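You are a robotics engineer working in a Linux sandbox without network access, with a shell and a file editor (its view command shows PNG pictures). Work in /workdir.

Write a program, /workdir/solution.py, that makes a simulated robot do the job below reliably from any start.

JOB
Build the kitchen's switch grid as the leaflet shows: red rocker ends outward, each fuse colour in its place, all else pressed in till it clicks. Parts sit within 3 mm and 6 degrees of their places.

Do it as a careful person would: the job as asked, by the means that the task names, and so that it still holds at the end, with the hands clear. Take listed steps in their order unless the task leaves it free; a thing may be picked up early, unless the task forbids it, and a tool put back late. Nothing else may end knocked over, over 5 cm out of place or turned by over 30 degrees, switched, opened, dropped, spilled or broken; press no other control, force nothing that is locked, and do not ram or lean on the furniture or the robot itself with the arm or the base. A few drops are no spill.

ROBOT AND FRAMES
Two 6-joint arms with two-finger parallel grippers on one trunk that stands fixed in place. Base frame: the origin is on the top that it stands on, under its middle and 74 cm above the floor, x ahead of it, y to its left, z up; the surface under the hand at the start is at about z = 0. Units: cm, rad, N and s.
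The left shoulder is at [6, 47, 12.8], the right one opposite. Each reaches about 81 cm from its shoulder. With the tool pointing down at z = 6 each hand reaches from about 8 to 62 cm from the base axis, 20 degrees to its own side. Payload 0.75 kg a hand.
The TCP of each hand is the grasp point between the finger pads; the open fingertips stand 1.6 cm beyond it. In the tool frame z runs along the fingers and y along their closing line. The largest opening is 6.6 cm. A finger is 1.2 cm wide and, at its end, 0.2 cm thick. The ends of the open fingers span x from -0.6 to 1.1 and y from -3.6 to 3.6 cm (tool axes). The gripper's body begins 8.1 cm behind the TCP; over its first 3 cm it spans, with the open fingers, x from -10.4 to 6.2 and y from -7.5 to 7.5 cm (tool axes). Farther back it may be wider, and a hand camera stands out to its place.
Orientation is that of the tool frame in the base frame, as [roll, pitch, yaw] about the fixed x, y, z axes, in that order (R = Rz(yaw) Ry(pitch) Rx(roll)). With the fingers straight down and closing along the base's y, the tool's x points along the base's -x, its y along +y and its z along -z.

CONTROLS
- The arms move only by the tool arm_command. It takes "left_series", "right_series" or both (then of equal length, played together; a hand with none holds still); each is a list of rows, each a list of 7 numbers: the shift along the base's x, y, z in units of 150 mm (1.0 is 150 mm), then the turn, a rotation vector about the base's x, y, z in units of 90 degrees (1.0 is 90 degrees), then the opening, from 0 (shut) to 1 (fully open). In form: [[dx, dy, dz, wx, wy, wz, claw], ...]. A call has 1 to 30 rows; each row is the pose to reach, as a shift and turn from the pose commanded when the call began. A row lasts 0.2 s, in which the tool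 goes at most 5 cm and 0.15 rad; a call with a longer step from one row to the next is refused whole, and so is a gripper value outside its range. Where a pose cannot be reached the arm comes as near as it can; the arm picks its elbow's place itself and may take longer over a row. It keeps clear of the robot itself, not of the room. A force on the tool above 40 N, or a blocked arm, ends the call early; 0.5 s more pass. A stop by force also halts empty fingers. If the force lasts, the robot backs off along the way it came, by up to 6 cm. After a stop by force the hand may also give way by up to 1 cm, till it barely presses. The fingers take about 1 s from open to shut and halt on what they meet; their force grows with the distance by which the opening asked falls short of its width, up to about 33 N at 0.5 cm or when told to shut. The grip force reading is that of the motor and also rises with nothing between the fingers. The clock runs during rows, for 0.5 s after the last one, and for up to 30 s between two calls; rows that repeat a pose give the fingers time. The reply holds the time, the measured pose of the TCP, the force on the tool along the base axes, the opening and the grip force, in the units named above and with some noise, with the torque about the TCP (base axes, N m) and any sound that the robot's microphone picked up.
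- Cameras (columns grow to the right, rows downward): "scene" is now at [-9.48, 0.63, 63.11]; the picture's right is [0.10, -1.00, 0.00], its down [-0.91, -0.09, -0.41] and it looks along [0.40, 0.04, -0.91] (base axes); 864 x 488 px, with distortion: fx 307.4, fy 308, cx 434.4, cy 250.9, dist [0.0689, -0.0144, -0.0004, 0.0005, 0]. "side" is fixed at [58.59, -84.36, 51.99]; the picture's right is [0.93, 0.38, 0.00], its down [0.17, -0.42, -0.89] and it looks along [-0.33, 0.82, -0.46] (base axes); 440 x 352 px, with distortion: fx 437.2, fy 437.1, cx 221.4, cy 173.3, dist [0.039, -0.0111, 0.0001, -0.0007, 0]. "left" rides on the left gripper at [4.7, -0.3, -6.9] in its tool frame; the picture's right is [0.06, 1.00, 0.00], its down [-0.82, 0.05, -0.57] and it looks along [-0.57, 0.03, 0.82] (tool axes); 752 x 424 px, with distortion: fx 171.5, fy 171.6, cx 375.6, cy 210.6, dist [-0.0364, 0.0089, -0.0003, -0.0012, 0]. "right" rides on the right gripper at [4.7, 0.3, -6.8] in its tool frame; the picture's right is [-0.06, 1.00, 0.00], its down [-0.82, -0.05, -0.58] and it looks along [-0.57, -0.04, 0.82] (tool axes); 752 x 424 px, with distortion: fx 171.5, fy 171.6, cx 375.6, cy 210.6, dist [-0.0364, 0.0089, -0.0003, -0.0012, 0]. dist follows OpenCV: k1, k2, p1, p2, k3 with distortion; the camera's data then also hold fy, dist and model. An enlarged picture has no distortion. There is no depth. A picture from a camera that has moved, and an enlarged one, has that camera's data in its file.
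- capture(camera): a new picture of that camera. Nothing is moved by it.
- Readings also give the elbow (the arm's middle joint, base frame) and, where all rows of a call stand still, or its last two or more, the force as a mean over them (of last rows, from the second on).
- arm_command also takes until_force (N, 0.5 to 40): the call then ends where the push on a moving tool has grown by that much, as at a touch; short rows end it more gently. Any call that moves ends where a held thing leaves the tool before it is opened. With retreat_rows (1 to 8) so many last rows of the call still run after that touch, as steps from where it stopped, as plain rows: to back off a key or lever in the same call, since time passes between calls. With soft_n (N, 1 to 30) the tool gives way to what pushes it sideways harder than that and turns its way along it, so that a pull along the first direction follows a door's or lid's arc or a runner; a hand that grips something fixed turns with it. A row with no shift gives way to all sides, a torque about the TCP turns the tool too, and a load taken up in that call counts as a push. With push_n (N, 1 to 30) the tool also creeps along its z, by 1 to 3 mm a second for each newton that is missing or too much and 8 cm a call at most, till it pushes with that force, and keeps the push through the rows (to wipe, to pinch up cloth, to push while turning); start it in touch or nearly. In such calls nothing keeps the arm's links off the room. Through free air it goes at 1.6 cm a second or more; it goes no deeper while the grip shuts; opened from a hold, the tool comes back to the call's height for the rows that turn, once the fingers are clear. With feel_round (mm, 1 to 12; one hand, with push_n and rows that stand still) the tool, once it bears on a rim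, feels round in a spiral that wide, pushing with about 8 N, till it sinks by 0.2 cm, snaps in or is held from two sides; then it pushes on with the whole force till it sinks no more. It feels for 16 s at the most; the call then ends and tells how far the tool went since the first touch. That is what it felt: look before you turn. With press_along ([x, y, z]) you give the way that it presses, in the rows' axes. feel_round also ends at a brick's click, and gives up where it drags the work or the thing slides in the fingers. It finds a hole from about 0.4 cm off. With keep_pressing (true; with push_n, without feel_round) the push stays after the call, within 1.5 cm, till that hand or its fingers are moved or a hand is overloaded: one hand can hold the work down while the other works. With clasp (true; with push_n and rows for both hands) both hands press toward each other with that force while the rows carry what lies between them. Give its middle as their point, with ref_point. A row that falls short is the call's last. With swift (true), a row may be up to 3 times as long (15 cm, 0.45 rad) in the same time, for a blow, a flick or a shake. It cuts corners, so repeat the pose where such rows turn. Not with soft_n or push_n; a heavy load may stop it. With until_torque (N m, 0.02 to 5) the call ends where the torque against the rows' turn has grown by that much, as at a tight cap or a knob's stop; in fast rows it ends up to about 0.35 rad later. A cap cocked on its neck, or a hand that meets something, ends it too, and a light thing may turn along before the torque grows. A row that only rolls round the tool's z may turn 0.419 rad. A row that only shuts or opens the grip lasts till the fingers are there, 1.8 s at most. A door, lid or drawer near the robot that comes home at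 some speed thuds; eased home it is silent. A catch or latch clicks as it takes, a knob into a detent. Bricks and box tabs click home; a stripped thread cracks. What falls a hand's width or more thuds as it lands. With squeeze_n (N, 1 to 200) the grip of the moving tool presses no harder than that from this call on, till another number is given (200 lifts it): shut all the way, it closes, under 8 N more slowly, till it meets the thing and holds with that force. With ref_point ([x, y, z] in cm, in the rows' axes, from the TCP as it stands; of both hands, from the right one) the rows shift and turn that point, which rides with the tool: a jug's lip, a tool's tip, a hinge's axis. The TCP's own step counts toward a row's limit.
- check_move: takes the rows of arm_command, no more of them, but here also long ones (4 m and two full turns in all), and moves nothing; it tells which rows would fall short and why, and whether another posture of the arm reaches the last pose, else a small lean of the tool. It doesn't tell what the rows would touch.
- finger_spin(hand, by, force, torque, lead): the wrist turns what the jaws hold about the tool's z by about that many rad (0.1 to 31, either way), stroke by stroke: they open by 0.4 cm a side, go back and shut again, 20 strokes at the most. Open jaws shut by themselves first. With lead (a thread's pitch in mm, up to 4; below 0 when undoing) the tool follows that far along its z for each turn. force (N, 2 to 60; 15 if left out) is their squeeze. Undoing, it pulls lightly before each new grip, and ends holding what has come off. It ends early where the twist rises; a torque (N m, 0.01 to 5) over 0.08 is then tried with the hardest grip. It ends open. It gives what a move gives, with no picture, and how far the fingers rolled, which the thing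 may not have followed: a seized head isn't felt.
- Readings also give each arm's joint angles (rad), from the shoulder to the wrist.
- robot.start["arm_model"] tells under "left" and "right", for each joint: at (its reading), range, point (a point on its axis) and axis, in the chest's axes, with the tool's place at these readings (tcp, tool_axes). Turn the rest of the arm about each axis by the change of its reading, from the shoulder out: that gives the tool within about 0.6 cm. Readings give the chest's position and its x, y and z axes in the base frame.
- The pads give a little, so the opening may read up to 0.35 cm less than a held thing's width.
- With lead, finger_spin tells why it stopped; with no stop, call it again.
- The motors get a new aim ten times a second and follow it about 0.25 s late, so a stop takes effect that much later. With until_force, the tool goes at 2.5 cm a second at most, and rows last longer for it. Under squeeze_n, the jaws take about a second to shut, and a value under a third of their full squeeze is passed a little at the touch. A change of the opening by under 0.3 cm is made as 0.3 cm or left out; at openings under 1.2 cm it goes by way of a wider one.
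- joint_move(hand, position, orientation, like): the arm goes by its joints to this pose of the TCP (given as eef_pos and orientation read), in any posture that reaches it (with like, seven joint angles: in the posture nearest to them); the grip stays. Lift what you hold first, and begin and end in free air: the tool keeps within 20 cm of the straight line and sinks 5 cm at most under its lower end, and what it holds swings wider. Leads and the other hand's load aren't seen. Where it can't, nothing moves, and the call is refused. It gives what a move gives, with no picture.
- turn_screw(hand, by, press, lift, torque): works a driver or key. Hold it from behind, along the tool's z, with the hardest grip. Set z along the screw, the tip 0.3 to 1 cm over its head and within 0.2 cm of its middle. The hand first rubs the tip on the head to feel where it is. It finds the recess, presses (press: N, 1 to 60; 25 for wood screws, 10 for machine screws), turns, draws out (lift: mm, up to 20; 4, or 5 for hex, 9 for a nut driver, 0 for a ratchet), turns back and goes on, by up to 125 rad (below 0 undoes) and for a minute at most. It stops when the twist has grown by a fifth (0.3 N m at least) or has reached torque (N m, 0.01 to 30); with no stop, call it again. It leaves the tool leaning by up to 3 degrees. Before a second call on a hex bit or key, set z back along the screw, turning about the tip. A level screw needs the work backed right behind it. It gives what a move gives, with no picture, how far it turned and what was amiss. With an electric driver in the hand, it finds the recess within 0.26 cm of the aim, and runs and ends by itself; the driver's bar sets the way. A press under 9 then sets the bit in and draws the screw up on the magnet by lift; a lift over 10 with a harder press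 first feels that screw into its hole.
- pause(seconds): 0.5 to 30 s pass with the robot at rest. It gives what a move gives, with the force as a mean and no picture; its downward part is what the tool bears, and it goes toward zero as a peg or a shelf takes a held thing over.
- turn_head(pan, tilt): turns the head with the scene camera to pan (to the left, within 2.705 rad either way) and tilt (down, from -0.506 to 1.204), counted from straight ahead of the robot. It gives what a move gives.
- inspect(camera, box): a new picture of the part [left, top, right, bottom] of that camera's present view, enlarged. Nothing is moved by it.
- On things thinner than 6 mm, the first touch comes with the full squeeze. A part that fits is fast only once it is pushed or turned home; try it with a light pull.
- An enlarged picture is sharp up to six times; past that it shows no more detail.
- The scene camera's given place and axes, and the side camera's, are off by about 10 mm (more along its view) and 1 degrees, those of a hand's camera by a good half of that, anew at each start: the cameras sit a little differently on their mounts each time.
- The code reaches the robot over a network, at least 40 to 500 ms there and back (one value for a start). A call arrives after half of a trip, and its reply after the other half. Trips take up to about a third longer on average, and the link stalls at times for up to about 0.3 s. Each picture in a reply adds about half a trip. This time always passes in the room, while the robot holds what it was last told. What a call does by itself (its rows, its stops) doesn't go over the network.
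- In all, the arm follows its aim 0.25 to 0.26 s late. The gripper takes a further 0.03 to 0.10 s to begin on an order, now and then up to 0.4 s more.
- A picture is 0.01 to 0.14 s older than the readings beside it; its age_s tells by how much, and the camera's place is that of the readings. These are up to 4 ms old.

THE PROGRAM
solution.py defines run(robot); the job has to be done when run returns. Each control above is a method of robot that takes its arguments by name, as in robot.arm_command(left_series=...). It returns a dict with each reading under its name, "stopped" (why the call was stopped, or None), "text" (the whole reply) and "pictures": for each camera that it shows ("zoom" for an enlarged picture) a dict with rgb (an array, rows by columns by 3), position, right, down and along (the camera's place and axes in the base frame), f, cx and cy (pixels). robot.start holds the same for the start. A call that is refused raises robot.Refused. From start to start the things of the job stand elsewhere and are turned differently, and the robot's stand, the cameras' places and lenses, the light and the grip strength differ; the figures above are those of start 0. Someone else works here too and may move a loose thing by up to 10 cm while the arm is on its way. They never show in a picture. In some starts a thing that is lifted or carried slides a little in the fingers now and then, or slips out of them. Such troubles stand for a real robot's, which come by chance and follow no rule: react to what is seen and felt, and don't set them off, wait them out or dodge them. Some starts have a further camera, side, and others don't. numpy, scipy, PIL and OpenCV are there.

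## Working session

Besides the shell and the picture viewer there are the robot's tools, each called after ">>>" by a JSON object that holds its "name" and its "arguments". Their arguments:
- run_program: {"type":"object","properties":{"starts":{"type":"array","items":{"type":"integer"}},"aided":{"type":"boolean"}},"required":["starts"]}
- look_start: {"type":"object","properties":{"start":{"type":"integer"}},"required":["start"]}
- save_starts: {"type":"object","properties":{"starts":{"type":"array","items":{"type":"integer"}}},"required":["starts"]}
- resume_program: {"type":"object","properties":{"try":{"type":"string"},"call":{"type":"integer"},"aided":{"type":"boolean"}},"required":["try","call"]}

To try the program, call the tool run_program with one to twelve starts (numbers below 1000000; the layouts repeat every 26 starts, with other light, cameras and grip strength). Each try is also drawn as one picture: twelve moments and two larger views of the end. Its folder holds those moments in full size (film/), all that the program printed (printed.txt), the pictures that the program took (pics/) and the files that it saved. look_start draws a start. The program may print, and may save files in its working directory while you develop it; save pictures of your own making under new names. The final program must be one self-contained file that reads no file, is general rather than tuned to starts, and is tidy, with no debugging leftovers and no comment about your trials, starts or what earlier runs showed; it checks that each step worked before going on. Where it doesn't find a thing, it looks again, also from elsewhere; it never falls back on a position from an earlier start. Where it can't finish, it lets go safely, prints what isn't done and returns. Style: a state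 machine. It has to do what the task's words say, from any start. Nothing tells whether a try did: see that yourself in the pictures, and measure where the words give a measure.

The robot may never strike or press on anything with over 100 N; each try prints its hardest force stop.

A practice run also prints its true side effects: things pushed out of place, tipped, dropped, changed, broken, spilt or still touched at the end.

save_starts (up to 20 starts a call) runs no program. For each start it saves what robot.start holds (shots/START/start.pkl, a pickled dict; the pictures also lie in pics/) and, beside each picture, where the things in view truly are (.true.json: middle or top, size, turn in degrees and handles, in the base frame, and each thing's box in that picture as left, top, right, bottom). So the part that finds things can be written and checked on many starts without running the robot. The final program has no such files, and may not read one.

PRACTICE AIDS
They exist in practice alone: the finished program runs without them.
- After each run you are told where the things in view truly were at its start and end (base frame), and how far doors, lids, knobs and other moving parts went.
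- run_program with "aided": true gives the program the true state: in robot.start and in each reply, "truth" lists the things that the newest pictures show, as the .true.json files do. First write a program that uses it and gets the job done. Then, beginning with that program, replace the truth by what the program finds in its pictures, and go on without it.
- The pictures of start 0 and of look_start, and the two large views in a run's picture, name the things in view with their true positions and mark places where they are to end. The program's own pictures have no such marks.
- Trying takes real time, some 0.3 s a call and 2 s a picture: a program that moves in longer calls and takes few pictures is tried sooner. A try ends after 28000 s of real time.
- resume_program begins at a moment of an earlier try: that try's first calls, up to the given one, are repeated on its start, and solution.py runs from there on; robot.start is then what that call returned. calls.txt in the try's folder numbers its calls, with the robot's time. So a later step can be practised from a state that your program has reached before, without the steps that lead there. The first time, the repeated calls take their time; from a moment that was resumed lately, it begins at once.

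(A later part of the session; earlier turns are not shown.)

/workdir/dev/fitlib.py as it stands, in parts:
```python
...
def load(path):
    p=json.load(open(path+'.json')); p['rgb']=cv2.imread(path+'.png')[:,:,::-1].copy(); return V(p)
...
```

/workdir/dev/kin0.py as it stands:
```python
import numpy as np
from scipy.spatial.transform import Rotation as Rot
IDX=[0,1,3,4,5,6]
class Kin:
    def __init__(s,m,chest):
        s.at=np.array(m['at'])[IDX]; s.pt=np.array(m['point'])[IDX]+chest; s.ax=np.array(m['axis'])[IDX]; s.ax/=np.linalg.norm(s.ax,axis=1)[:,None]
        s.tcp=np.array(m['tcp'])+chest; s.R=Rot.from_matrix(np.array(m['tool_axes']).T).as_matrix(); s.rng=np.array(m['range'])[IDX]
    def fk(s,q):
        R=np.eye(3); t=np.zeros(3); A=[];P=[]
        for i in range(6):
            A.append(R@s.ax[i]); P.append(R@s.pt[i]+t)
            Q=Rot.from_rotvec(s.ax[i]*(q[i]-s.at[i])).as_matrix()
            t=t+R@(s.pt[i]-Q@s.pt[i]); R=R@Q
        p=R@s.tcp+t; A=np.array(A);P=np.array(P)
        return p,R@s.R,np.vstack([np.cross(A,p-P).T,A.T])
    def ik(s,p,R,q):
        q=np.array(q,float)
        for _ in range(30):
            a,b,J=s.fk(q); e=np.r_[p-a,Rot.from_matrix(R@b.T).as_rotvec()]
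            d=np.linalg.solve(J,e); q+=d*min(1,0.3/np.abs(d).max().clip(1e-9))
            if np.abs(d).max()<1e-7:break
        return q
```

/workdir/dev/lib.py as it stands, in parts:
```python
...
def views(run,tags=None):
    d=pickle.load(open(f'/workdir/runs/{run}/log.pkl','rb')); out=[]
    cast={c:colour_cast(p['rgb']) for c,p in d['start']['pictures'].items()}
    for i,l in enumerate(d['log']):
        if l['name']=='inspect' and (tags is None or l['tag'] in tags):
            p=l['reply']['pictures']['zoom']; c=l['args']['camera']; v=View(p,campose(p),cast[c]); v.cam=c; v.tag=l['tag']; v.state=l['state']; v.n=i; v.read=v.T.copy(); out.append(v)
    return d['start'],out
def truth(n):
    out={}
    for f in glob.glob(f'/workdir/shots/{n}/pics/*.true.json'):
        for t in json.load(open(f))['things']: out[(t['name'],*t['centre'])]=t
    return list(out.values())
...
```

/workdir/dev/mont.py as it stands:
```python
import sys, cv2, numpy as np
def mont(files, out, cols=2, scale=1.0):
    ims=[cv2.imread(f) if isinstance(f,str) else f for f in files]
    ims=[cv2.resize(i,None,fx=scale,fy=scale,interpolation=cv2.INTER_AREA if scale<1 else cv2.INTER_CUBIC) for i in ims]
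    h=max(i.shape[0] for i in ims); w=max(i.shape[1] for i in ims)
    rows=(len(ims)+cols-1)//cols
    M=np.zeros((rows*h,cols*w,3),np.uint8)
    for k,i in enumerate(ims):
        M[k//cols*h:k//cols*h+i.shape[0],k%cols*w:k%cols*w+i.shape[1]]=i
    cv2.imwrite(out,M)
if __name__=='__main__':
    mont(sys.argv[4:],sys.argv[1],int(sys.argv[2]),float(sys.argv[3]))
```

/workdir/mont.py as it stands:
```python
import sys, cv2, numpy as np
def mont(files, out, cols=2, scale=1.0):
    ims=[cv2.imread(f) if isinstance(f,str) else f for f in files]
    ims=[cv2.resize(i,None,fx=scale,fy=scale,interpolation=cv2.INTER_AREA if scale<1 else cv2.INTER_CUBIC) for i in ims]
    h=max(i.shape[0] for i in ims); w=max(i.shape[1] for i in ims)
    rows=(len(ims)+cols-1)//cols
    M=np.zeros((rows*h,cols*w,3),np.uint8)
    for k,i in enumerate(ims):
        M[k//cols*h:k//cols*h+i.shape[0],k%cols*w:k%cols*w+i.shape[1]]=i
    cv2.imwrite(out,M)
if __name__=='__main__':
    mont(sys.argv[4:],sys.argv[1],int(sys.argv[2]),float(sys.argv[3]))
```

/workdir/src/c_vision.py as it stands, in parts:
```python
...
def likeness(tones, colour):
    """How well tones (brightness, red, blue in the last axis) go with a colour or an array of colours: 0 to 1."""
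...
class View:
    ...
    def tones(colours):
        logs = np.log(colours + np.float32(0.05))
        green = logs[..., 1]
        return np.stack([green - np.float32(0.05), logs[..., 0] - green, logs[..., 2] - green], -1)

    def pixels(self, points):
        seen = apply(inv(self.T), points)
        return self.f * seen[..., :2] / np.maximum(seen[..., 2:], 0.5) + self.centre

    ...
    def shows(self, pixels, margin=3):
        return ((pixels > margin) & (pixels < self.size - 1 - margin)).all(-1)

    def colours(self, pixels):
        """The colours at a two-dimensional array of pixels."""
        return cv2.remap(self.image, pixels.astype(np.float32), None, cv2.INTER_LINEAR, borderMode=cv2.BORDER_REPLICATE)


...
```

```bash
cd /workdir; cat dev/lib.py dev/s1.py dev/s2.py solution.py; ls runs runs/007_start7 shots/0 shots/0/pics
```

```text
"""loads src/*.py into one namespace for experiments"""
import glob,sys,os,json,pickle,time
sys.path.insert(0,'/workdir/dev')
for _f in sorted(glob.glob('/workdir/src/*.py')):
    exec(compile(open(_f).read(),_f,'exec'),globals())
from mont import mont
def campose(p): return pose(p['position'],Rotation.from_matrix(np.array([p['right'],p['down'],p['along']]).T).as_matrix())
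def toolpose(s,h): return pose(s[h+'_eef_pos'],Rotation.from_euler('xyz',s[h+'_orientation']).as_matrix())
def views(run,tags=None):
    d=pickle.load(open(f'/workdir/runs/{run}/log.pkl','rb')); out=[]
    cast={c:colour_cast(p['rgb']) for c,p in d['start']['pictures'].items()}
    for i,l in enumerate(d['log']):
        if l['name']=='inspect' and (tags is None or l['tag'] in tags):
            p=l['reply']['pictures']['zoom']; c=l['args']['camera']; v=View(p,campose(p),cast[c]); v.cam=c; v.tag=l['tag']; v.state=l['state']; v.n=i; v.read=v.T.copy(); out.append(v)
    return d['start'],out
def truth(n):
    out={}
    for f in glob.glob(f'/workdir/shots/{n}/pics/*.true.json'):
        for t in json.load(open(f))['things']: out[(t['name'],*t['centre'])]=t
    return list(out.values())
def draw(v,placed,others=(),scale=1,crop=None,im=None,col=(255,0,255)):
    if im is None: im=cv2.resize(v.rgb[:,:,::-1],None,fx=scale,fy=scale,interpolation=cv2.INTER_CUBIC)
    if not placed: return im
    uv=(v.pixels(Outline(v,placed,others,5000).points)+0.5)*scale-0.5
    for u in uv: cv2.circle(im,tuple((u*16).astype(int).tolist()),10,col,-1,cv2.LINE_AA,4)
    if crop and len(uv): im=cv2.getRectSubPix(im,crop,tuple(((uv.min(0)+uv.max(0))/2).tolist()))
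    return im
def bundle(build,par,vs,free,reaches=(5,3,3,2),prior=0.3):
    """vs: list of [view,T,extra]; build(par,extra)->Shape.  Views sharing the same list object for T share the pose."""
    par=dict(par); p0=dict(par); nf=len(free)
    keys=[]; [keys.append(id(x[1])) for x in vs if id(x[1]) not in keys]
    for reach in reaches:
        M=[]
        for v,Tb,ex in vs:
            T=Tb[0]; S=build(par,ex); o=Outline(v,[(S,T)],(),3000); found,across,worth=o.search(v,np.eye(4),reach); P=apply(inv(T),o.points)
            raw=lambda Sh: np.array([[s.corners[a],s.corners[b]] for s in Sh.solids for a,b,_,_ in s.edges])
            E=raw(S); L=E[:,1]-E[:,0]; t=(((P[:,None]-E[None,:,0])*L).sum(2)/(L*L).sum(1).clip(1e-9)).clip(0,1)
            e=np.linalg.norm(E[None,:,0]+t[...,None]*L-P[:,None],axis=2).argmin(1); t=t[np.arange(len(P)),e][:,None]; D=[]
            for k in free:
                q=dict(par); q[k]+=1e-3; dE=(raw(build(q,ex))-E)/1e-3; D.append(dE[e,0]*(1-t)+dE[e,1]*t)
            planes=across@v.T[:3,:2].T-((found-v.centre)/v.f*across).sum(1)[:,None]*v.T[:3,2]
            M.append((P,np.array(D).reshape(nf,len(P),3),planes,worth))
        x=np.zeros(nf)
        for it in range(4):
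            H=np.eye(nf+6*len(keys))*1e-3; b=np.zeros(len(H)); R=[]; done=set()
            for (v,Tb,ex),(P,D,planes,worth) in zip(vs,M):
                T=Tb[0]; j=keys.index(id(Tb)); W=apply(T,P+np.tensordot(x,D,1)); eye=v.T[:3,3]
                G=planes*(v.f/((W-eye)@v.T[:3,2]))[:,None]; r=-(G*(W-eye)).sum(1)
                J=np.c_[((D@T[:3,:3].T)*G).sum(2).T,G,np.cross(W-T[:3,3],G)]
                w=worth/(1+(r/max(0.6,reach/(1.2+it)))**2)**2
                ix=np.r_[:nf,nf+6*j:nf+6*j+6]; H[np.ix_(ix,ix)]+=J.T@(J*w[:,None]); b[ix]+=J.T@(w*r); R.append(float((worth*np.exp(-r*r/2)).mean()))
                if len(Tb)>1 and j not in done:
                    done.add(j); s=slice(nf+6*j,nf+6*j+6); I=np.diag(1/np.square(Tb[2])); H[s,s]+=I; b[s]+=I@offset(Tb[1],T)
            H[:nf,:nf]+=np.eye(nf)/prior**2; b[:nf]+=(np.array([p0[k]-par[k] for k in free])-x)/prior**2
            d=np.linalg.solve(H,b); x+=d[:nf]; done=set()
            for v,Tb,ex in vs:
                j=keys.index(id(Tb))
                if j not in done: Tb[0]=nudged(Tb[0],d[nf+6*j:nf+6*j+6]); done.add(j)
        for k,dx in zip(free,x): par[k]+=dx
    sd=np.sqrt(np.diag(np.linalg.inv(H)))[:nf]
    print(' '.join(f'{k}={par[k]:.3f}({s:.3f})' for k,s in zip(free,sd)),'| sup',np.round(R,2)[:24])
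    return par
np.set_printoptions(precision=3,suppress=True,linewidth=200)
class Logged:
    """wraps the robot and keeps calls and replies (without the pixels)"""
    def __init__(s,robot): s._r=robot; s.start=robot.start; s.Refused=robot.Refused; s.log=[]; s.t=robot.start.get('time_s',0)
    def __getattr__(s,name):
        def call(**k):
            r=getattr(s._r,name)(**k); q=dict(r); s.t=r.get('time_s',s.t)
            if r.get('pictures'): q['pictures']={c:{**p,'rgb':cv2.imencode('.png',p['rgb'],[cv2.IMWRITE_PNG_COMPRESSION,1])[1]} for c,p in r['pictures'].items()}
            s.log.append(dict(name=name,args=k,reply=q)); return r
        return call
    def save(s): pickle.dump(dict(start=s.start,log=s.log),open('log.pkl','wb'))
class End(BaseException): pass
class Replay:
    class Refused(Exception): pass
    def __init__(s,run):
        d=pickle.load(open(f'/workdir/runs/{run}/log.pkl','rb')); s.start=d['start']; s.log=d['log']; s.i=0; s.t=0
    def __getattr__(s,name):
        def call(**k):
            if s.i>=len(s.log): raise End('log ends')
            l=s.log[s.i]
            if l['name']!=name: raise End(f'call {s.i}: {name} but log has {l["name"]}')
            s.i+=1; r=dict(l['reply']); s.t=r.get('time_s',s.t)
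            if r.get('pictures'): r['pictures']={c:{**p,'rgb':cv2.imdecode(p['rgb'],1)} for c,p in r['pictures'].items()}
            return r
        return call
from lib import *
cv2.setNumThreads(1)
ims=[]
for run,n in [(f'006_start{n}',n) for n in range(1,7)]:
    st,V=views(run,['survey']); v=V[0]; t0=time.process_time(); things=[]
    for kind,h,yaws,mid,span in (('switch board',0,np.radians(np.arange(-102,-77,4)),(32,27),12),('fuse board',0,np.radians(np.arange(-102,-77,4)),(32,-27),12),
        ('housing',0,np.radians(np.arange(0,90,6)),(30,0),14),('frame',2.9,np.radians(np.arange(0,180,6)),(36,26),14),('plate',2.7,np.radians(np.arange(0,180,6)),(36,-26),14)):
        T=find_level_thing(v,kind,h,yaws,np.array(mid),span)[0]
        f=Fit(v,[(SHAPES[kind],T)],T,reaches=(12,8,5,3,2),spread=(2,2,1,.02,.02,.1)); things.append(Thing(kind,f.T))
        print(n,kind,T[:3,3],f.T[:3,3],np.degrees(heading(f.T)).round(1),round(f.support,2),round(time.process_time()-t0,2))
    ims.append(draw(v,things))
mont(ims,'/workdir/v/a.png',2,0.9)
from lib import *
cv2.setNumThreads(1)
NAME={'switch module':'switch','fuse holder':'holder','cable grommet':'grommet','fuse carrier':'fuse'}
ims=[];stats={}
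for n in (7,8,10,13):
    st,V=views(f'007_start{n}',['survey']); W=pickle.load(open('cal.pkl','rb'))[n][1]
    class R: start=st
    w=World(R); w.large={k:Thing(k,T) for k,T in W}; w.camera=V[0].T
    pairs=[(V[k],w.large[kind]) for k,kind in ((0,'switch board'),(0,'frame'),(2,'housing'),(1,'fuse board'),(1,'plate'))]
    for reaches in ((16,10,6,3,2),(6,4,2),(3,2)):
        S=[]
        for v,t in pairs: v.T=w.camera; S.append((t,Fit(v,[t],t.T,[o for o in w.landmarks() if o is not t],reaches,(1,1,1,.02,.02,.05))))
        w.level_camera(S)
    for v,t in pairs: v.T=w.camera; s=w.lay_flat(v,t)
    tr=truth(n); sh=[t['centre'] for t in tr if 'housing' in t['name']][0]-w.housing.middle; sh[2]=0
    for v,mid in ((V[0],(30,26)),(V[1],(30,-26))):
        t0=time.process_time(); found=distinct(w.parts_in(v,mid,(19,24),FAMILIES),0.3); print(n,'time',round(time.process_time()-t0,2))
        for s in found:
            t=min((t for t in tr if t['name'] in NAME),key=lambda t:np.linalg.norm(t['centre']-s.middle-sh))
            print('  %-10s q%.2f sup%.2f tilt %3d'%(s.kind,s.quality,s.fit.support,np.degrees(lean(s.T))),'|',NAME[t['name']],t['tilt'],(s.middle+sh-t['centre']).round(1))
        ims.append(draw(v,found,w.landmarks()))
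mont(ims[:4],'/workdir/v/a.png',2,1)
import sys; sys.path.insert(0,'/workdir/dev')
from lib0 import *
from kin0 import *
def run(robot):
    b=B(robot); st=robot.start; g=np.random.default_rng(1); H=('left','right')
    aim={h:(np.r_[b.pose(h)[0][:2],22],DOWN) for h in H}
    K={h:Kin(st['arm_model'][h],np.array(st['chest position'])) for h in H}
    Q={h:K[h].ik(*aim[h],np.array(st[h+'_joint angles'])[IDX]) for h in H}
    def move(tg,n=1,swift=False,tag=None,hold=0,smooth=False):
        D={h:(np.array(t[0])-aim[h][0],Rot.from_matrix(t[1]@aim[h][1].T).as_rotvec()) for h,t in tg.items()}
        s=(np.arange(n)+1)/n
        if smooth: s=s*s*(3-2*s)
        s=np.r_[s,[1]*hold]
        k={h+'_series':[[*map(float,d*x/15),*map(float,w*x/(np.pi/2)),b.grip[h]] for x in s] for h,(d,w) in D.items()}
        r=b.call('arm_command',tag=tag,swift=swift,**k)
        for h in tg: aim[h]=(np.array(tg[h][0],float),tg[h][1]); Q[h]=K[h].ik(*aim[h],Q[h])
        b.log[-1]['Q']={h:Q[h].copy() for h in H}
        if r['stopped'] or 'short' in r['text']: print(r['stopped'],r['text'][-600:])
    def jm(dq,**k): move({h:K[h].fk(Q[h]+dq)[:2] for h in H},**k)
    def wait(tag):
        b.call('pause',tag=tag,seconds=0.5); b.log[-1]['Q']={h:Q[h].copy() for h in H}
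    try:
        move({'left':([24,18,12],Rz(-0.5)@DOWN),'right':([26,-12,14],Rz(0.3)@DOWN)},n=5,swift=True,smooth=True,tag='long')
        for i in range(3): wait('wait')
        jm(np.ones(6)*0.03,n=3,tag='pre'); wait('wait')
        for s,n in ((-1,12),(1,12)):
            for i in range(n): jm(np.ones(6)*0.003*s,tag='stair')
            wait('wait')
        for i in range(10):
            jm(g.normal(size=6)*0.025,n=2,tag='rand'); wait('wait')
        for i in range(6):
            jm(g.normal(size=6)*0.1,n=4,smooth=True,swift=True,hold=1,tag='big'); wait('wait')
    finally: b.save()
runs:
003_start0
004_start1
005_start0
006_start1
006_start2
006_start3
006_start4
006_start5
006_start6
007_start10
007_start13
007_start7
007_start8
008_start0
008_start7

runs/007_start7:
calls.txt
film
film.png
log.pkl
pics
printed.txt
solution.py

shots/0:
pics
start.pkl

shots/0/pics:
000_left.json
000_left.png
000_left.true.json
000_right.json
000_right.png
000_right.true.json
000_scene.json
000_scene.png
000_scene.true.json
000_side.json
000_side.png
000_side.true.json
```

View /workdir/start0/pics/000_scene.png

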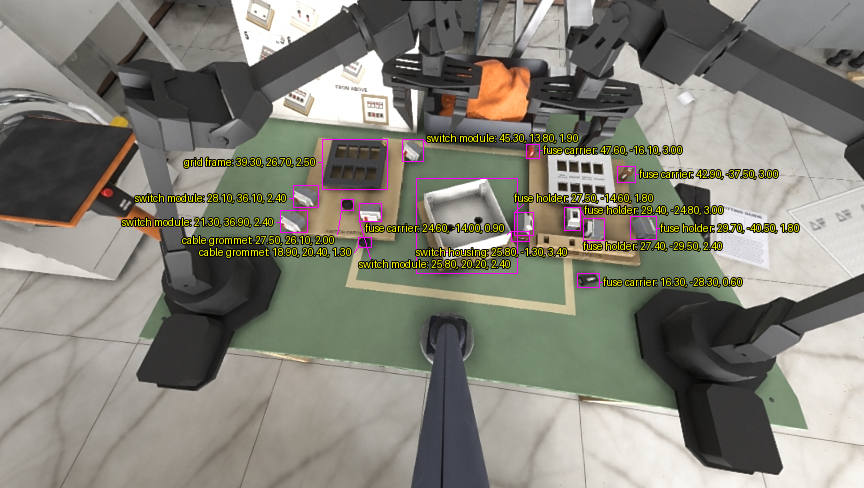

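```bash
cd /workdir/dev; export OMP_NUM_THREADS=1; python s2.py 2>&1 | cut -c1-100 | head -60
```

```text
7 time 2.13
  switch     q1.41 sup0.67 tilt  86 | switch 86 [0. 0. 0.]
  switch     q1.28 sup0.54 tilt  87 | switch 86 [ 0.1  0.1 -0. ]
  switch     q1.23 sup0.49 tilt  88 | switch 86 [0.1 0.  0.1]
  switch     q1.24 sup0.52 tilt  53 | switch 53 [0.1 0.  0.1]
  black fuse q0.97 sup0.04 tilt 130 | switch 86 [-12.7  14.1  -0.6]
  black fuse q0.97 sup0.07 tilt  68 | switch 86 [-12.2  15.9  -1.2]
7 time 1.28
  holder     q1.35 sup0.62 tilt  94 | holder 93 [-0.   0.  -0.1]
  holder     q1.29 sup0.57 tilt  87 | holder 86 [-0.1  0.   0. ]
  holder     q1.23 sup0.56 tilt  87 | holder 86 [-0.   0.1  0. ]
  holder     q1.07 sup0.35 tilt  73 | holder 86 [-0.4  0.3  0.7]
  red fuse   q1.13 sup0.48 tilt   1 | fuse 0 [-0.   0.1 -0. ]
  black fuse q0.98 sup0.17 tilt  80 | fuse 0 [-6.5 -7.4 -1.8]
  black fuse q1.07 sup0.49 tilt  85 | fuse 86 [-0.1  0.   0.1]
  brown fuse q0.87 sup0.53 tilt   4 | fuse 0 [-0.  0.  0.]
  black fuse q0.89 sup0.07 tilt  21 | fuse 0 [-7.9 -5.7 -1.1]
  black fuse q0.81 sup0.20 tilt 104 | holder 86 [-1.5  1.8  0.4]
  brown fuse q0.76 sup0.35 tilt   3 | fuse 0 [-0.1  0.1  0. ]
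8 time 0.95
  switch     q1.41 sup0.66 tilt  88 | switch 86 [-0.1 -0.1  0. ]
  switch     q1.37 sup0.65 tilt  90 | switch 89 [-0.2 -0.1 -0. ]
  switch     q1.27 sup0.55 tilt   3 | switch 0 [-0.2 -0.   0.1]
  holder     q1.04 sup0.31 tilt  22 | switch 53 [14.5  1.7  0.4]
  black fuse q0.97 sup0.04 tilt  39 | grommet 0 [-7.2  5.8 -0.4]
  black fuse q0.97 sup0.03 tilt  74 | grommet 0 [-6.8  8.1 -1. ]
  black fuse q0.95 sup0.11 tilt  97 | fuse 0 [14.7 11.9 -0.8]
  black fuse q0.83 sup0.11 tilt 112 | grommet 0 [ 23.7 -14.   -0.3]
8 time 1.24
  switch     q0.96 sup0.22 tilt  34 | holder 111 [ 8.6 -8.2  1.1]
  holder     q0.89 sup0.09 tilt  13 | holder 111 [ 11.4 -13.4   0.4]
  holder     q0.89 sup0.06 tilt 105 | holder 111 [ 11.4 -10.3   0.8]
  black fuse q1.05 sup0.12 tilt 110 | holder 111 [  7.2 -14.   -0.2]
  black fuse q1.05 sup0.13 tilt  77 | holder 111 [ -1.  -12.1  -0.5]
  black fuse q1.04 sup0.11 tilt  77 | holder 111 [ -3.5 -12.2  -0.5]
  black fuse q1.01 sup0.09 tilt 117 | holder 83 [-9.4 -9.2 -0.6]
  grommet    q1.04 sup0.10 tilt  64 | holder 111 [  0.5 -13.7  -0.5]
  red fuse   q1.07 sup0.40 tilt   3 | fuse 0 [-0.4  0.1  1.2]
  brown fuse q0.54 sup0.19 tilt  62 | fuse 0 [ 0.8 -0.8 -0.3]
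  brown fuse q0.58 sup0.26 tilt  23 | fuse 0 [-0.4 -0.   1.3]
10 time 0.95
  switch     q1.32 sup0.57 tilt  87 | switch 86 [-0. -0.  0.]
  switch     q1.39 sup0.64 tilt  86 | switch 86 [-0.  0. -0.]
  switch     q1.17 sup0.50 tilt  87 | switch 86 [-0.1 -0.   0. ]
  switch     q1.06 sup0.43 tilt  88 | switch 86 [ 0.1  0.2 -0.2]
  black fuse q0.99 sup0.12 tilt 129 | switch 86 [-13.2   2.4  -0.4]
  black fuse q0.96 sup0.04 tilt 140 | switch 86 [-12.2  -0.1  -0.3]
  grommet    q1.01 sup0.12 tilt  53 | switch 86 [-11.4   1.9  -1.3]
  grommet    q1.00 sup0.12 tilt  51 | switch 86 [-11.4   3.1  -1.3]
10 time 1.34
  holder     q1.02 sup0.20 tilt  39 | holder 86 [  3.8 -11.7   0.2]
  holder     q0.96 sup0.14 tilt  46 | holder 86 [  5.6 -13.8   0.2]
  switch     q0.99 sup0.17 tilt  21 | holder 86 [  7.3 -12.   -0.1]
  holder     q0.88 sup0.03 tilt  76 | holder 86 [  7.4 -15.8  -0.5]
  black fuse q1.04 sup0.16 tilt  82 | fuse 86 [ -7.  -15.6  -0. ]
  black fuse q0.99 sup0.08 tilt  85 | holder 86 [  3.5 -18.3  -1.6]
  black fuse q0.99 sup0.08 tilt 107 | fuse 86 [ -4.8 -16.2   0.8]
  black fuse q0.98 sup0.05 tilt 139 | fuse 86 [-16.2 -12.2   1.2]
  red fuse   q1.25 sup0.55 tilt  87 | fuse 86 [-0.2  0.   0.1]
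  brown fuse q0.88 sup0.47 tilt  92 | fuse 86 [-0.1 -0.   0.2]
```

View /workdir/v/a.png

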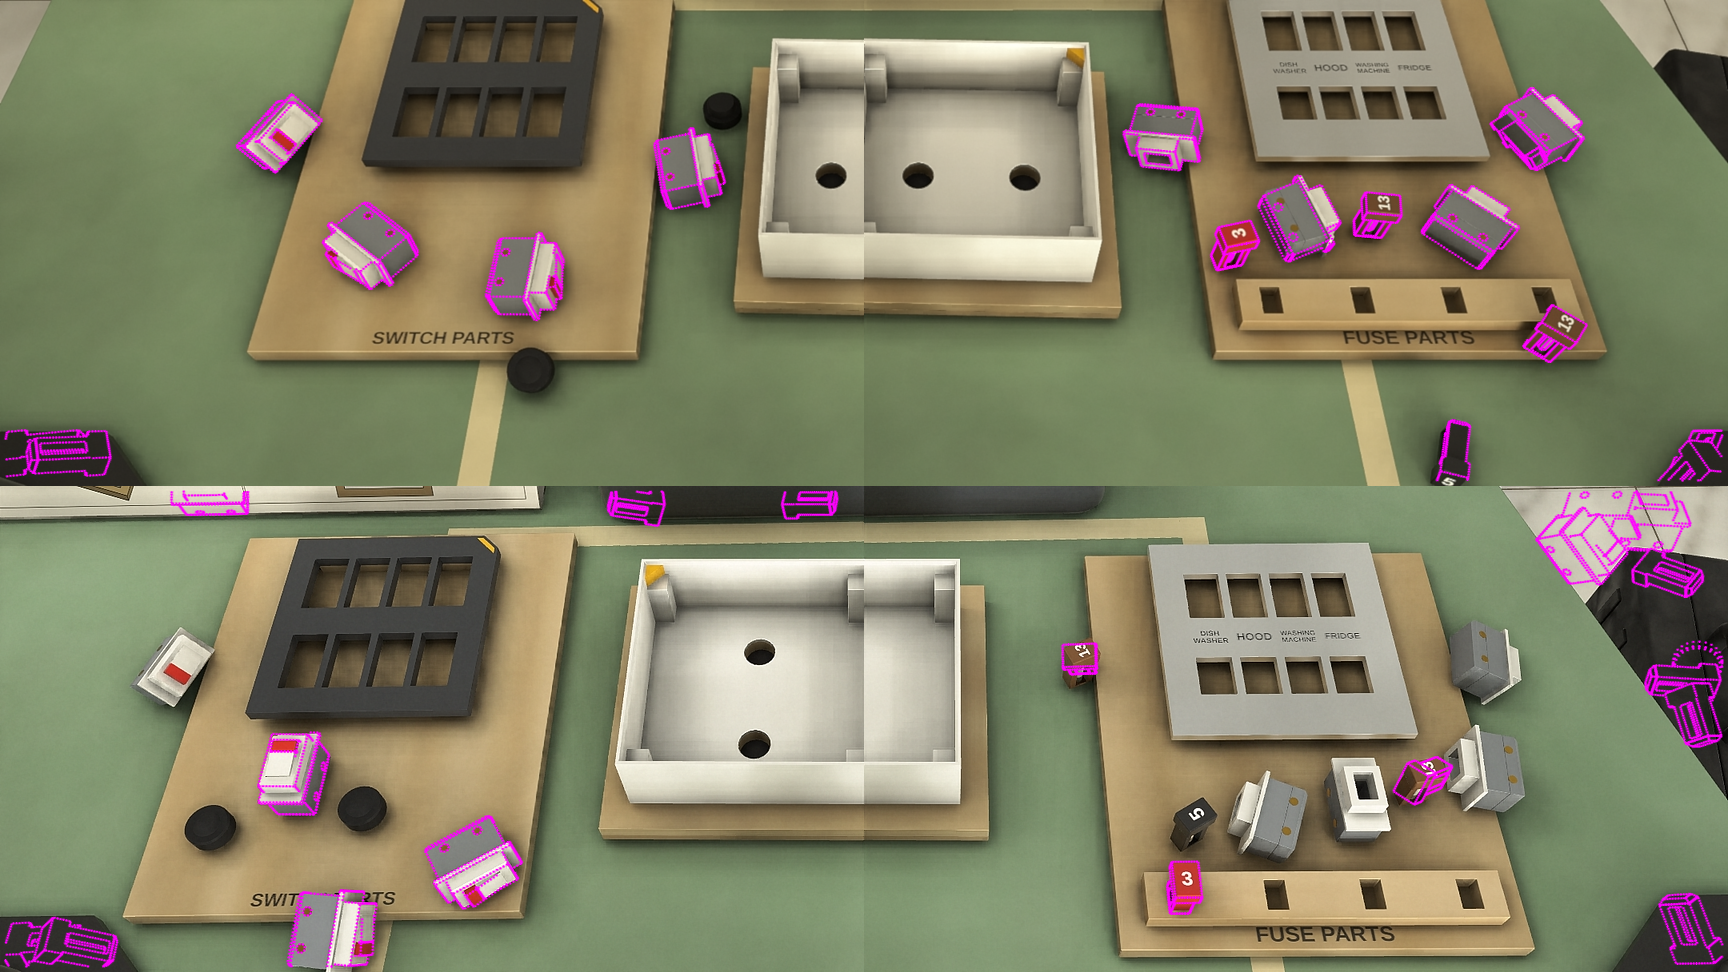

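```bash
cd /workdir; python - <<'E'
import glob,cv2,sys
sys.path.insert(0,'dev')
from mont import mont
fs=[f for n in range(26) for f in glob.glob(f'shots/{n}/pics/000_side.png')]
print(fs)
mont([cv2.imread(f) for f in fs[:6]],'v/a.png',3,1.3)
E
python -c "
import json
d=json.load(open('/workdir/shots/0/pics/000_scene.true.json'))
print(d['things'][0]); print([k for k in d])"; sed -n 1,12p /workdir/dev/mont.py
```

```text
['shots/0/pics/000_side.png', 'shots/1/pics/000_side.png', 'shots/2/pics/000_side.png', 'shots/3/pics/000_side.png', 'shots/4/pics/000_side.png', 'shots/5/pics/000_side.png', 'shots/6/pics/000_side.png', 'shots/7/pics/000_side.png', 'shots/8/pics/000_side.png', 'shots/9/pics/000_side.png', 'shots/10/pics/000_side.png', 'shots/11/pics/000_side.png', 'shots/12/pics/000_side.png', 'shots/13/pics/000_side.png', 'shots/14/pics/000_side.png', 'shots/15/pics/000_side.png', 'shots/16/pics/000_side.png', 'shots/17/pics/000_side.png', 'shots/18/pics/000_side.png', 'shots/19/pics/000_side.png', 'shots/20/pics/000_side.png', 'shots/21/pics/000_side.png', 'shots/22/pics/000_side.png', 'shots/23/pics/000_side.png', 'shots/24/pics/000_side.png', 'shots/25/pics/000_side.png']
{'name': 'switch housing', 'centre': [25.8, -1.3, 3.4], 'size': [18.0, 18.0, 6.7], 'yaw': 114.0, 'tilt': 0, 'foot_top_z': [0.0, 6.7], 'box': [416, 178, 517, 273]}
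['time_s', 'things']
import sys, cv2, numpy as np
def mont(files, out, cols=2, scale=1.0):
    ims=[cv2.imread(f) if isinstance(f,str) else f for f in files]
    ims=[cv2.resize(i,None,fx=scale,fy=scale,interpolation=cv2.INTER_AREA if scale<1 else cv2.INTER_CUBIC) for i in ims]
    h=max(i.shape[0] for i in ims); w=max(i.shape[1] for i in ims)
    rows=(len(ims)+cols-1)//cols
    M=np.zeros((rows*h,cols*w,3),np.uint8)
    for k,i in enumerate(ims):
        M[k//cols*h:k//cols*h+i.shape[0],k%cols*w:k%cols*w+i.shape[1]]=i
    cv2.imwrite(out,M)
if __name__=='__main__':
    mont(sys.argv[4:],sys.argv[1],int(sys.argv[2]),float(sys.argv[3]))
```

View /workdir/v/a.png

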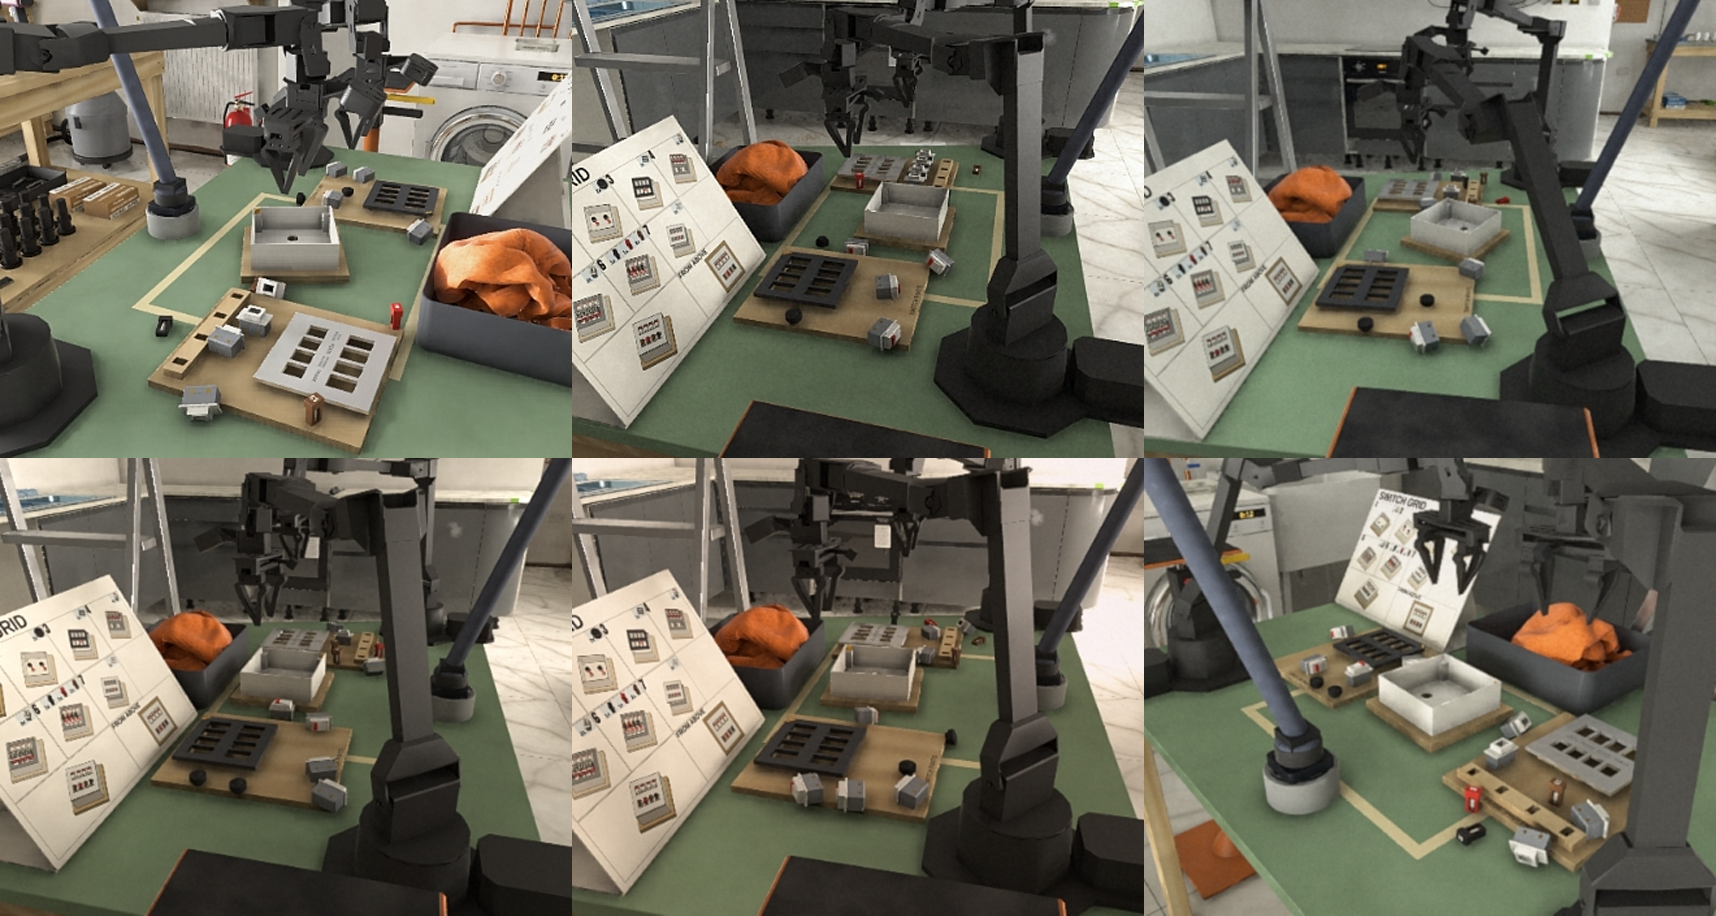

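```bash
cd /workdir/dev; export OMP_NUM_THREADS=1; cat > s3.py <<'E'
from lib import *
cv2.setNumThreads(1)
ims=[]
for n in range(1,7):
    st,V=views(f'006_start{n}',['survey']); v=V[0]
    if n==1: print([(u.f,u.size) for u in V])
    xs,ys=np.arange(75,-5,-0.25),np.arange(62,-62,-0.25)
    P=np.stack([*np.meshgrid(xs,ys,indexing='ij'),np.zeros((len(xs),len(ys)))],-1)
    px=v.pixels(P); c=v.colours(px); t=v.tones(c)
    g=np.maximum(likeness(t,MAT),likeness(t,WOOD))
    fg=((cv2.blur(g,(3,3))<0.4)|~v.shows(px)).astype(np.uint8)
    big=cv2.morphologyEx(fg,cv2.MORPH_OPEN,cv2.getStructuringElement(cv2.MORPH_ELLIPSE,(29,29)))
    im=(c[:,:,::-1]*110).clip(0,255).astype(np.uint8); im[fg>0,0]=255; im[big>0,2]=255
    for x in (50,40): im[int((75-x)*4),::3]=255
    ims.append(im)
mont(ims,'/workdir/v/a.png',3,1)
import collections
C=collections.defaultdict(list)
for n in range(26):
    for t in truth(n): C[t['name']].append(t['tilt'])
for k,v in C.items(): print(k,sorted(collections.Counter(v).items()))
E
python s3.py
```

```text
[(803.5, array([864, 486])), (1152.5, array([864, 486])), (1152.5, array([864, 486])), (1705.5, array([864, 486])), (1924.2, array([864, 486]))]
switch housing [(0, 26)]
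fuse carrier [(0, 60), (72, 1), (86, 43)]
cable grommet [(0, 38), (19, 2), (25, 1), (62, 2), (63, 1), (71, 1), (90, 3), (180, 4)]
grid frame [(0, 26)]
switch module [(0, 9), (53, 4), (57, 1), (65, 1), (67, 1), (68, 1), (71, 1), (73, 1), (74, 1), (81, 2), (83, 1), (84, 4), (85, 1), (86, 56), (89, 1), (90, 2), (91, 1), (92, 1), (93, 1), (95, 3), (96, 1), (97, 1), (100, 1), (101, 1), (103, 1), (108, 2), (113, 1), (115, 1), (116, 1), (119, 1)]
fuse holder [(0, 42), (53, 6), (56, 2), (57, 1), (67, 1), (72, 1), (77, 1), (80, 1), (83, 3), (84, 3), (86, 25), (90, 3), (93, 1), (95, 1), (97, 2), (100, 1), (101, 1), (102, 1), (109, 1), (110, 4), (111, 1), (112, 2)]
```

View /workdir/v/a.png

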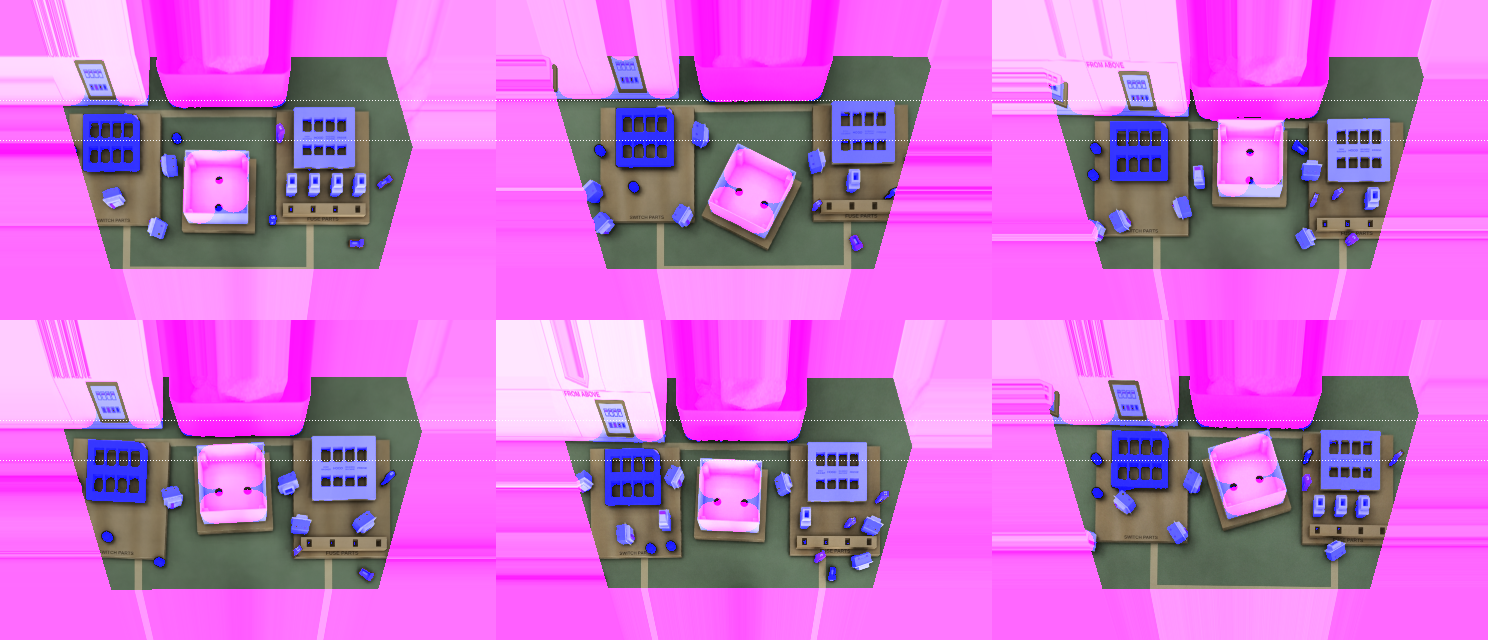

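```bash
cd /workdir/dev; cat k1.py; cat ../runs/007_start7/solution.py | head -50; python - <<'E'
import pickle
st=pickle.load(open('/workdir/shots/0/start.pkl','rb'))
print([k for k in st]); m=st['arm_model']['left']; print(m)
E
```

```text
from lib import *
from scipy.optimize import least_squares
cv2.setNumThreads(1)
def big(v,kind,h,yaws,mid,span):
    T=find_level_thing(v,kind,h,yaws,np.array(mid),span)[0]
    c=[]
    for q in ((0,) if 'board' in kind else range(4)):
        U=T@turn(EZ,q*np.pi/2); f=Fit(v,[(SHAPES[kind],U)],U,reaches=(16,10,6,3,2,2),spread=(2,2,2,.02,.02,.1)); cv=Cover(v,Thing(kind,f.T),count=120)
        c.append((f.support+0.3*(cv.share(GOLD)+cv.share(HOLE)),q,f))
    return max(c)[2]
out={}
for n in (7,8,10,13):
    st,V=views(f'007_start{n}'); fits={}
    for k,kind,h,yaws,mid,span in ((0,'switch board',0,np.radians(np.arange(-102,-77,4)),(32,27),12),(1,'fuse board',0,np.radians(np.arange(-102,-77,4)),(32,-27),12),
        (2,'housing',0,np.radians(np.arange(0,90,6)),(30,0),14),(0,'frame',2.9,np.radians(np.arange(0,90,6)),(36,26),14),(1,'plate',2.7,np.radians(np.arange(0,90,6)),(36,-26),14)):
        fits[kind]=(big(V[k],kind,h,yaws,mid,span),h)
    def res(x):
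        r=[x[:6]/[1,1,1.5,.02,.02,.02]]
        C=nudged(V[0].T,x[:6])@inv(V[0].T)
        for i,(k,(f,h)) in enumerate(fits.items()):
            L=np.linalg.cholesky(np.linalg.inv(np.linalg.inv(f.information)+np.diag([.03,.03,.03,.002,.002,.002])**2)).T
            r.append(L@offset(C@f.T,level(*x[6+3*i:8+3*i],h,x[8+3*i])))
        return np.concatenate(r)
    x=np.r_[np.zeros(6),np.concatenate([[*f.T[:2,3],heading(f.T)] for f,h in fits.values()])]
    s=least_squares(res,x,loss='soft_l1'); x=s.x; print(n,x[:6],np.abs(s.fun).max())
    W=[Thing(k,level(*x[6+3*i:8+3*i],h,x[8+3*i])) for i,(k,(f,h)) in enumerate(fits.items())]
    for t in W: print('  ',t.kind,t.T[:2,3],np.degrees(heading(t.T)).round(1),round(fits[t.kind][0].support,2))
    print('  ',inv(W[0].T)@W[3].T[:,3],inv(W[1].T)@W[4].T[:,3],[(t['name'],t['centre'],t['yaw']) for t in truth(n) if t['size'][0]>10])
    g=np.random.default_rng(0); obs=[]
    for h in ('left','right'):
        M=inv(toolpose(st,h))@campose(st['pictures'][h]); prev=np.zeros(6)
        for v in [v for v in V if v.cam==h]:
            c=[]
            for k in range(24):
                v.T=nudged(v.read,(prev if k<8 else 0)+g.normal(size=6)*[.7,.7,.7,.025,.025,.025]*(k>0)); f=Fit(v,W,v.T,reaches=(24,16,10,6,3,2),spread=(2,2,2,.1,.1,.1),most=350)
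                c.append((f.support,v.T@inv(f.T)@v.T))
                if f.support>0.42: break
            v.T=max(c,key=lambda a:a[0])[1]; f=Fit(v,W,v.T,reaches=(4,3,2,2),most=1500); v.T=v.T@inv(f.T)@v.T; prev=offset(v.T,v.read)
            obs.append(dict(h=h,tool=v.read@inv(M),M=M,cam=v.T,info=f.information,sup=f.support,n=v.n,state=v.state))
            if n==7 : print(h,v.n,k,round(f.support,2),prev*[1,1,1,57,57,57])
    out[n]=(obs,[(t.kind,t.T) for t in W],st['arm_model'],st['chest position'])
pickle.dump(out,open('cal.pkl','wb'))
import sys; sys.path.insert(0,'/workdir/dev')
from lib0 import *
from kin0 import *
def run(robot):
    b=B(robot); st=robot.start; g=np.random.default_rng(1)
    aim={h:b.pose(h) for h in ('left','right')}
    K={h:Kin(st['arm_model'][h],np.array(st['chest position'])) for h in aim}
    def move(tg,swift=True,tag=None):
        D={h:(np.array(t[0])-aim[h][0],t[2] if len(t)>2 else Rot.from_matrix(t[1]@aim[h][1].T).as_rotvec()) for h,t in tg.items()}
        n=int(max(1,*[np.ceil(max(np.linalg.norm(d)/(9 if swift else 3),np.linalg.norm(w)/(0.28 if swift else 0.09))) for d,w in D.values()]))
        s=(np.arange(n)+1)/n; s=s*s*(3-2*s)
        k={h+'_series':[[*map(float,d*x/15),*map(float,w*x/(np.pi/2)),b.grip[h]] for x in s] for h,(d,w) in D.items()}
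        r=b.call('arm_command',tag=tag,swift=swift,**k)
        for h,(d,w) in D.items(): aim[h]=(aim[h][0]+d,Rot.from_rotvec(w).as_matrix()@aim[h][1])
        if r['stopped'] or 'short' in r['text']: print(r['stopped'],r['text'][-600:])
    def look(h): b.call('inspect',tag='cal_'+h,camera=h,box=[188,0,564,212])
    try:
        move({'left':([24,45,26],DOWN),'right':([24,-45,26],DOWN)})
        b.call('turn_head',pan=0,tilt=1.0)
        b.scene=b.call('capture',camera='scene',tag='all')['pictures']['scene']; f=b.scene['f']
        for P,F in (([28,26,2],1150),([28,-24,2],1150),([30,1,4],1150)): b.zoom('scene',P,F/f,tag='survey')
        poses=[(24,30,16,0,0),(34,24,14,-0.8,0),(20,20,12,-1.6,0),(28,22,12,-2.4,0),(26,26,12,0.9,0),(24,24,12,1.8,0),(24,24,12,-0.8,0.6),(24,24,12,-0.8,-0.6),(26,24,12,0.7,0.6),(26,24,12,0.7,-0.6),(26,24,12,-2.2,0.6),(40,30,12,-1.5,0),(18,36,12,-0.3,0)]
        prev=0
        for x,y,z,yaw,t in poses:
            if abs(yaw-prev)>2.5: move({h:([x,s*y,z],Rz(s*(yaw+prev)/2)@DOWN) for h,s in (('left',1),('right',-1))})
            prev=yaw
            move({h:([x,s*y,z],Rz(s*yaw)@Ry(t)@DOWN) for h,s in (('left',1),('right',-1))},tag='long')
            look('left'); look('right')
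            for k in range(2):
                move({h:(aim[h][0]+g.normal(size=3)*0.7,Rot.from_rotvec(g.normal(size=3)*0.02).as_matrix()@aim[h][1]) for h in aim},swift=False,tag='small')
        for h,s,o in (('left',1,'right'),('right',-1,'left')):
            move({h:([24,s*8,16],Rz(-s*0.8)@DOWN),o:([24,-s*40,20],DOWN)},tag='long'); look(h)
            move({h:([22,0,14],Rz(-s*0.2)@DOWN)},tag='long'); look(h)
            for k in range(5):
                move({h:(aim[h][0]+g.normal(size=3)*0.6,Rot.from_rotvec(g.normal(size=3)*0.03).as_matrix()@aim[h][1])},swift=False,tag='small'); look(h)
        move({'right':([22,-12,24],DOWN)})
        move({'right':([22,0,26],Rx(1.0)@DOWN)}); move({'right':([22,0,26],Rx(np.pi/2)@DOWN)})
        for a in (0.75,0.75-np.pi/2,):
            move({'right':([22,0,26],Ry(-a)@Rx(np.pi/2)@DOWN)})
            b.zoom('scene',[22,-7,26],1100/f,tag='gripper')
    finally: b.save()
['stopped', 'text', 'time_s', 'left_eef_pos', 'left_orientation', 'left_ft_force', 'left_moment', 'left_grip_width', 'left_gripper_force', 'left_joint angles', 'left_elbow', 'right_eef_pos', 'right_orientation', 'right_ft_force', 'right_moment', 'right_grip_width', 'right_gripper_force', 'right_joint angles', 'right_elbow', 'chest position', 'chest axes', 'head pan, tilt', 'pictures', 'arm_model']
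{'at': [0.94876, 0.50964, 0.0, 0.8704, 0.00122, 1.78634, 0.94073], 'range': [[-3.05433, 3.05433], [-1.81514, 1.22173], [0.0, 0.0], [0.03491, 3.10669], [-3.05433, 3.05433], [-1.8326, 2.19911], [-3.05433, 3.05433]], 'point': [[6.0, 47.0, -4.8], [6.0, 47.0, 0.0], [6.0, 47.0, 0.0], [17.56, 30.88, 23.29], [29.0, 14.92, 27.08], [34.72, 6.94, 28.98], [34.56, 7.15, 18.51]], 'axis': [[0.0, 0.0, -1.0], [0.8127, 0.5827, 0.0], [0.0, 0.0, 0.0], [0.8127, 0.5827, 0.0], [-0.5721, 0.798, -0.1897], [0.8128, 0.5825, -0.0012], [0.0153, -0.0194, 0.9997]], 'slides': [False, False, False, False, False, False, False], 'tcp': [34.42, 7.33, 9.01], 'tool_axes': [[-0.9999, 0.0074, 0.0147], [0.0077, 0.9998, 0.0193], [-0.0145, 0.0194, -0.9997]]}
```

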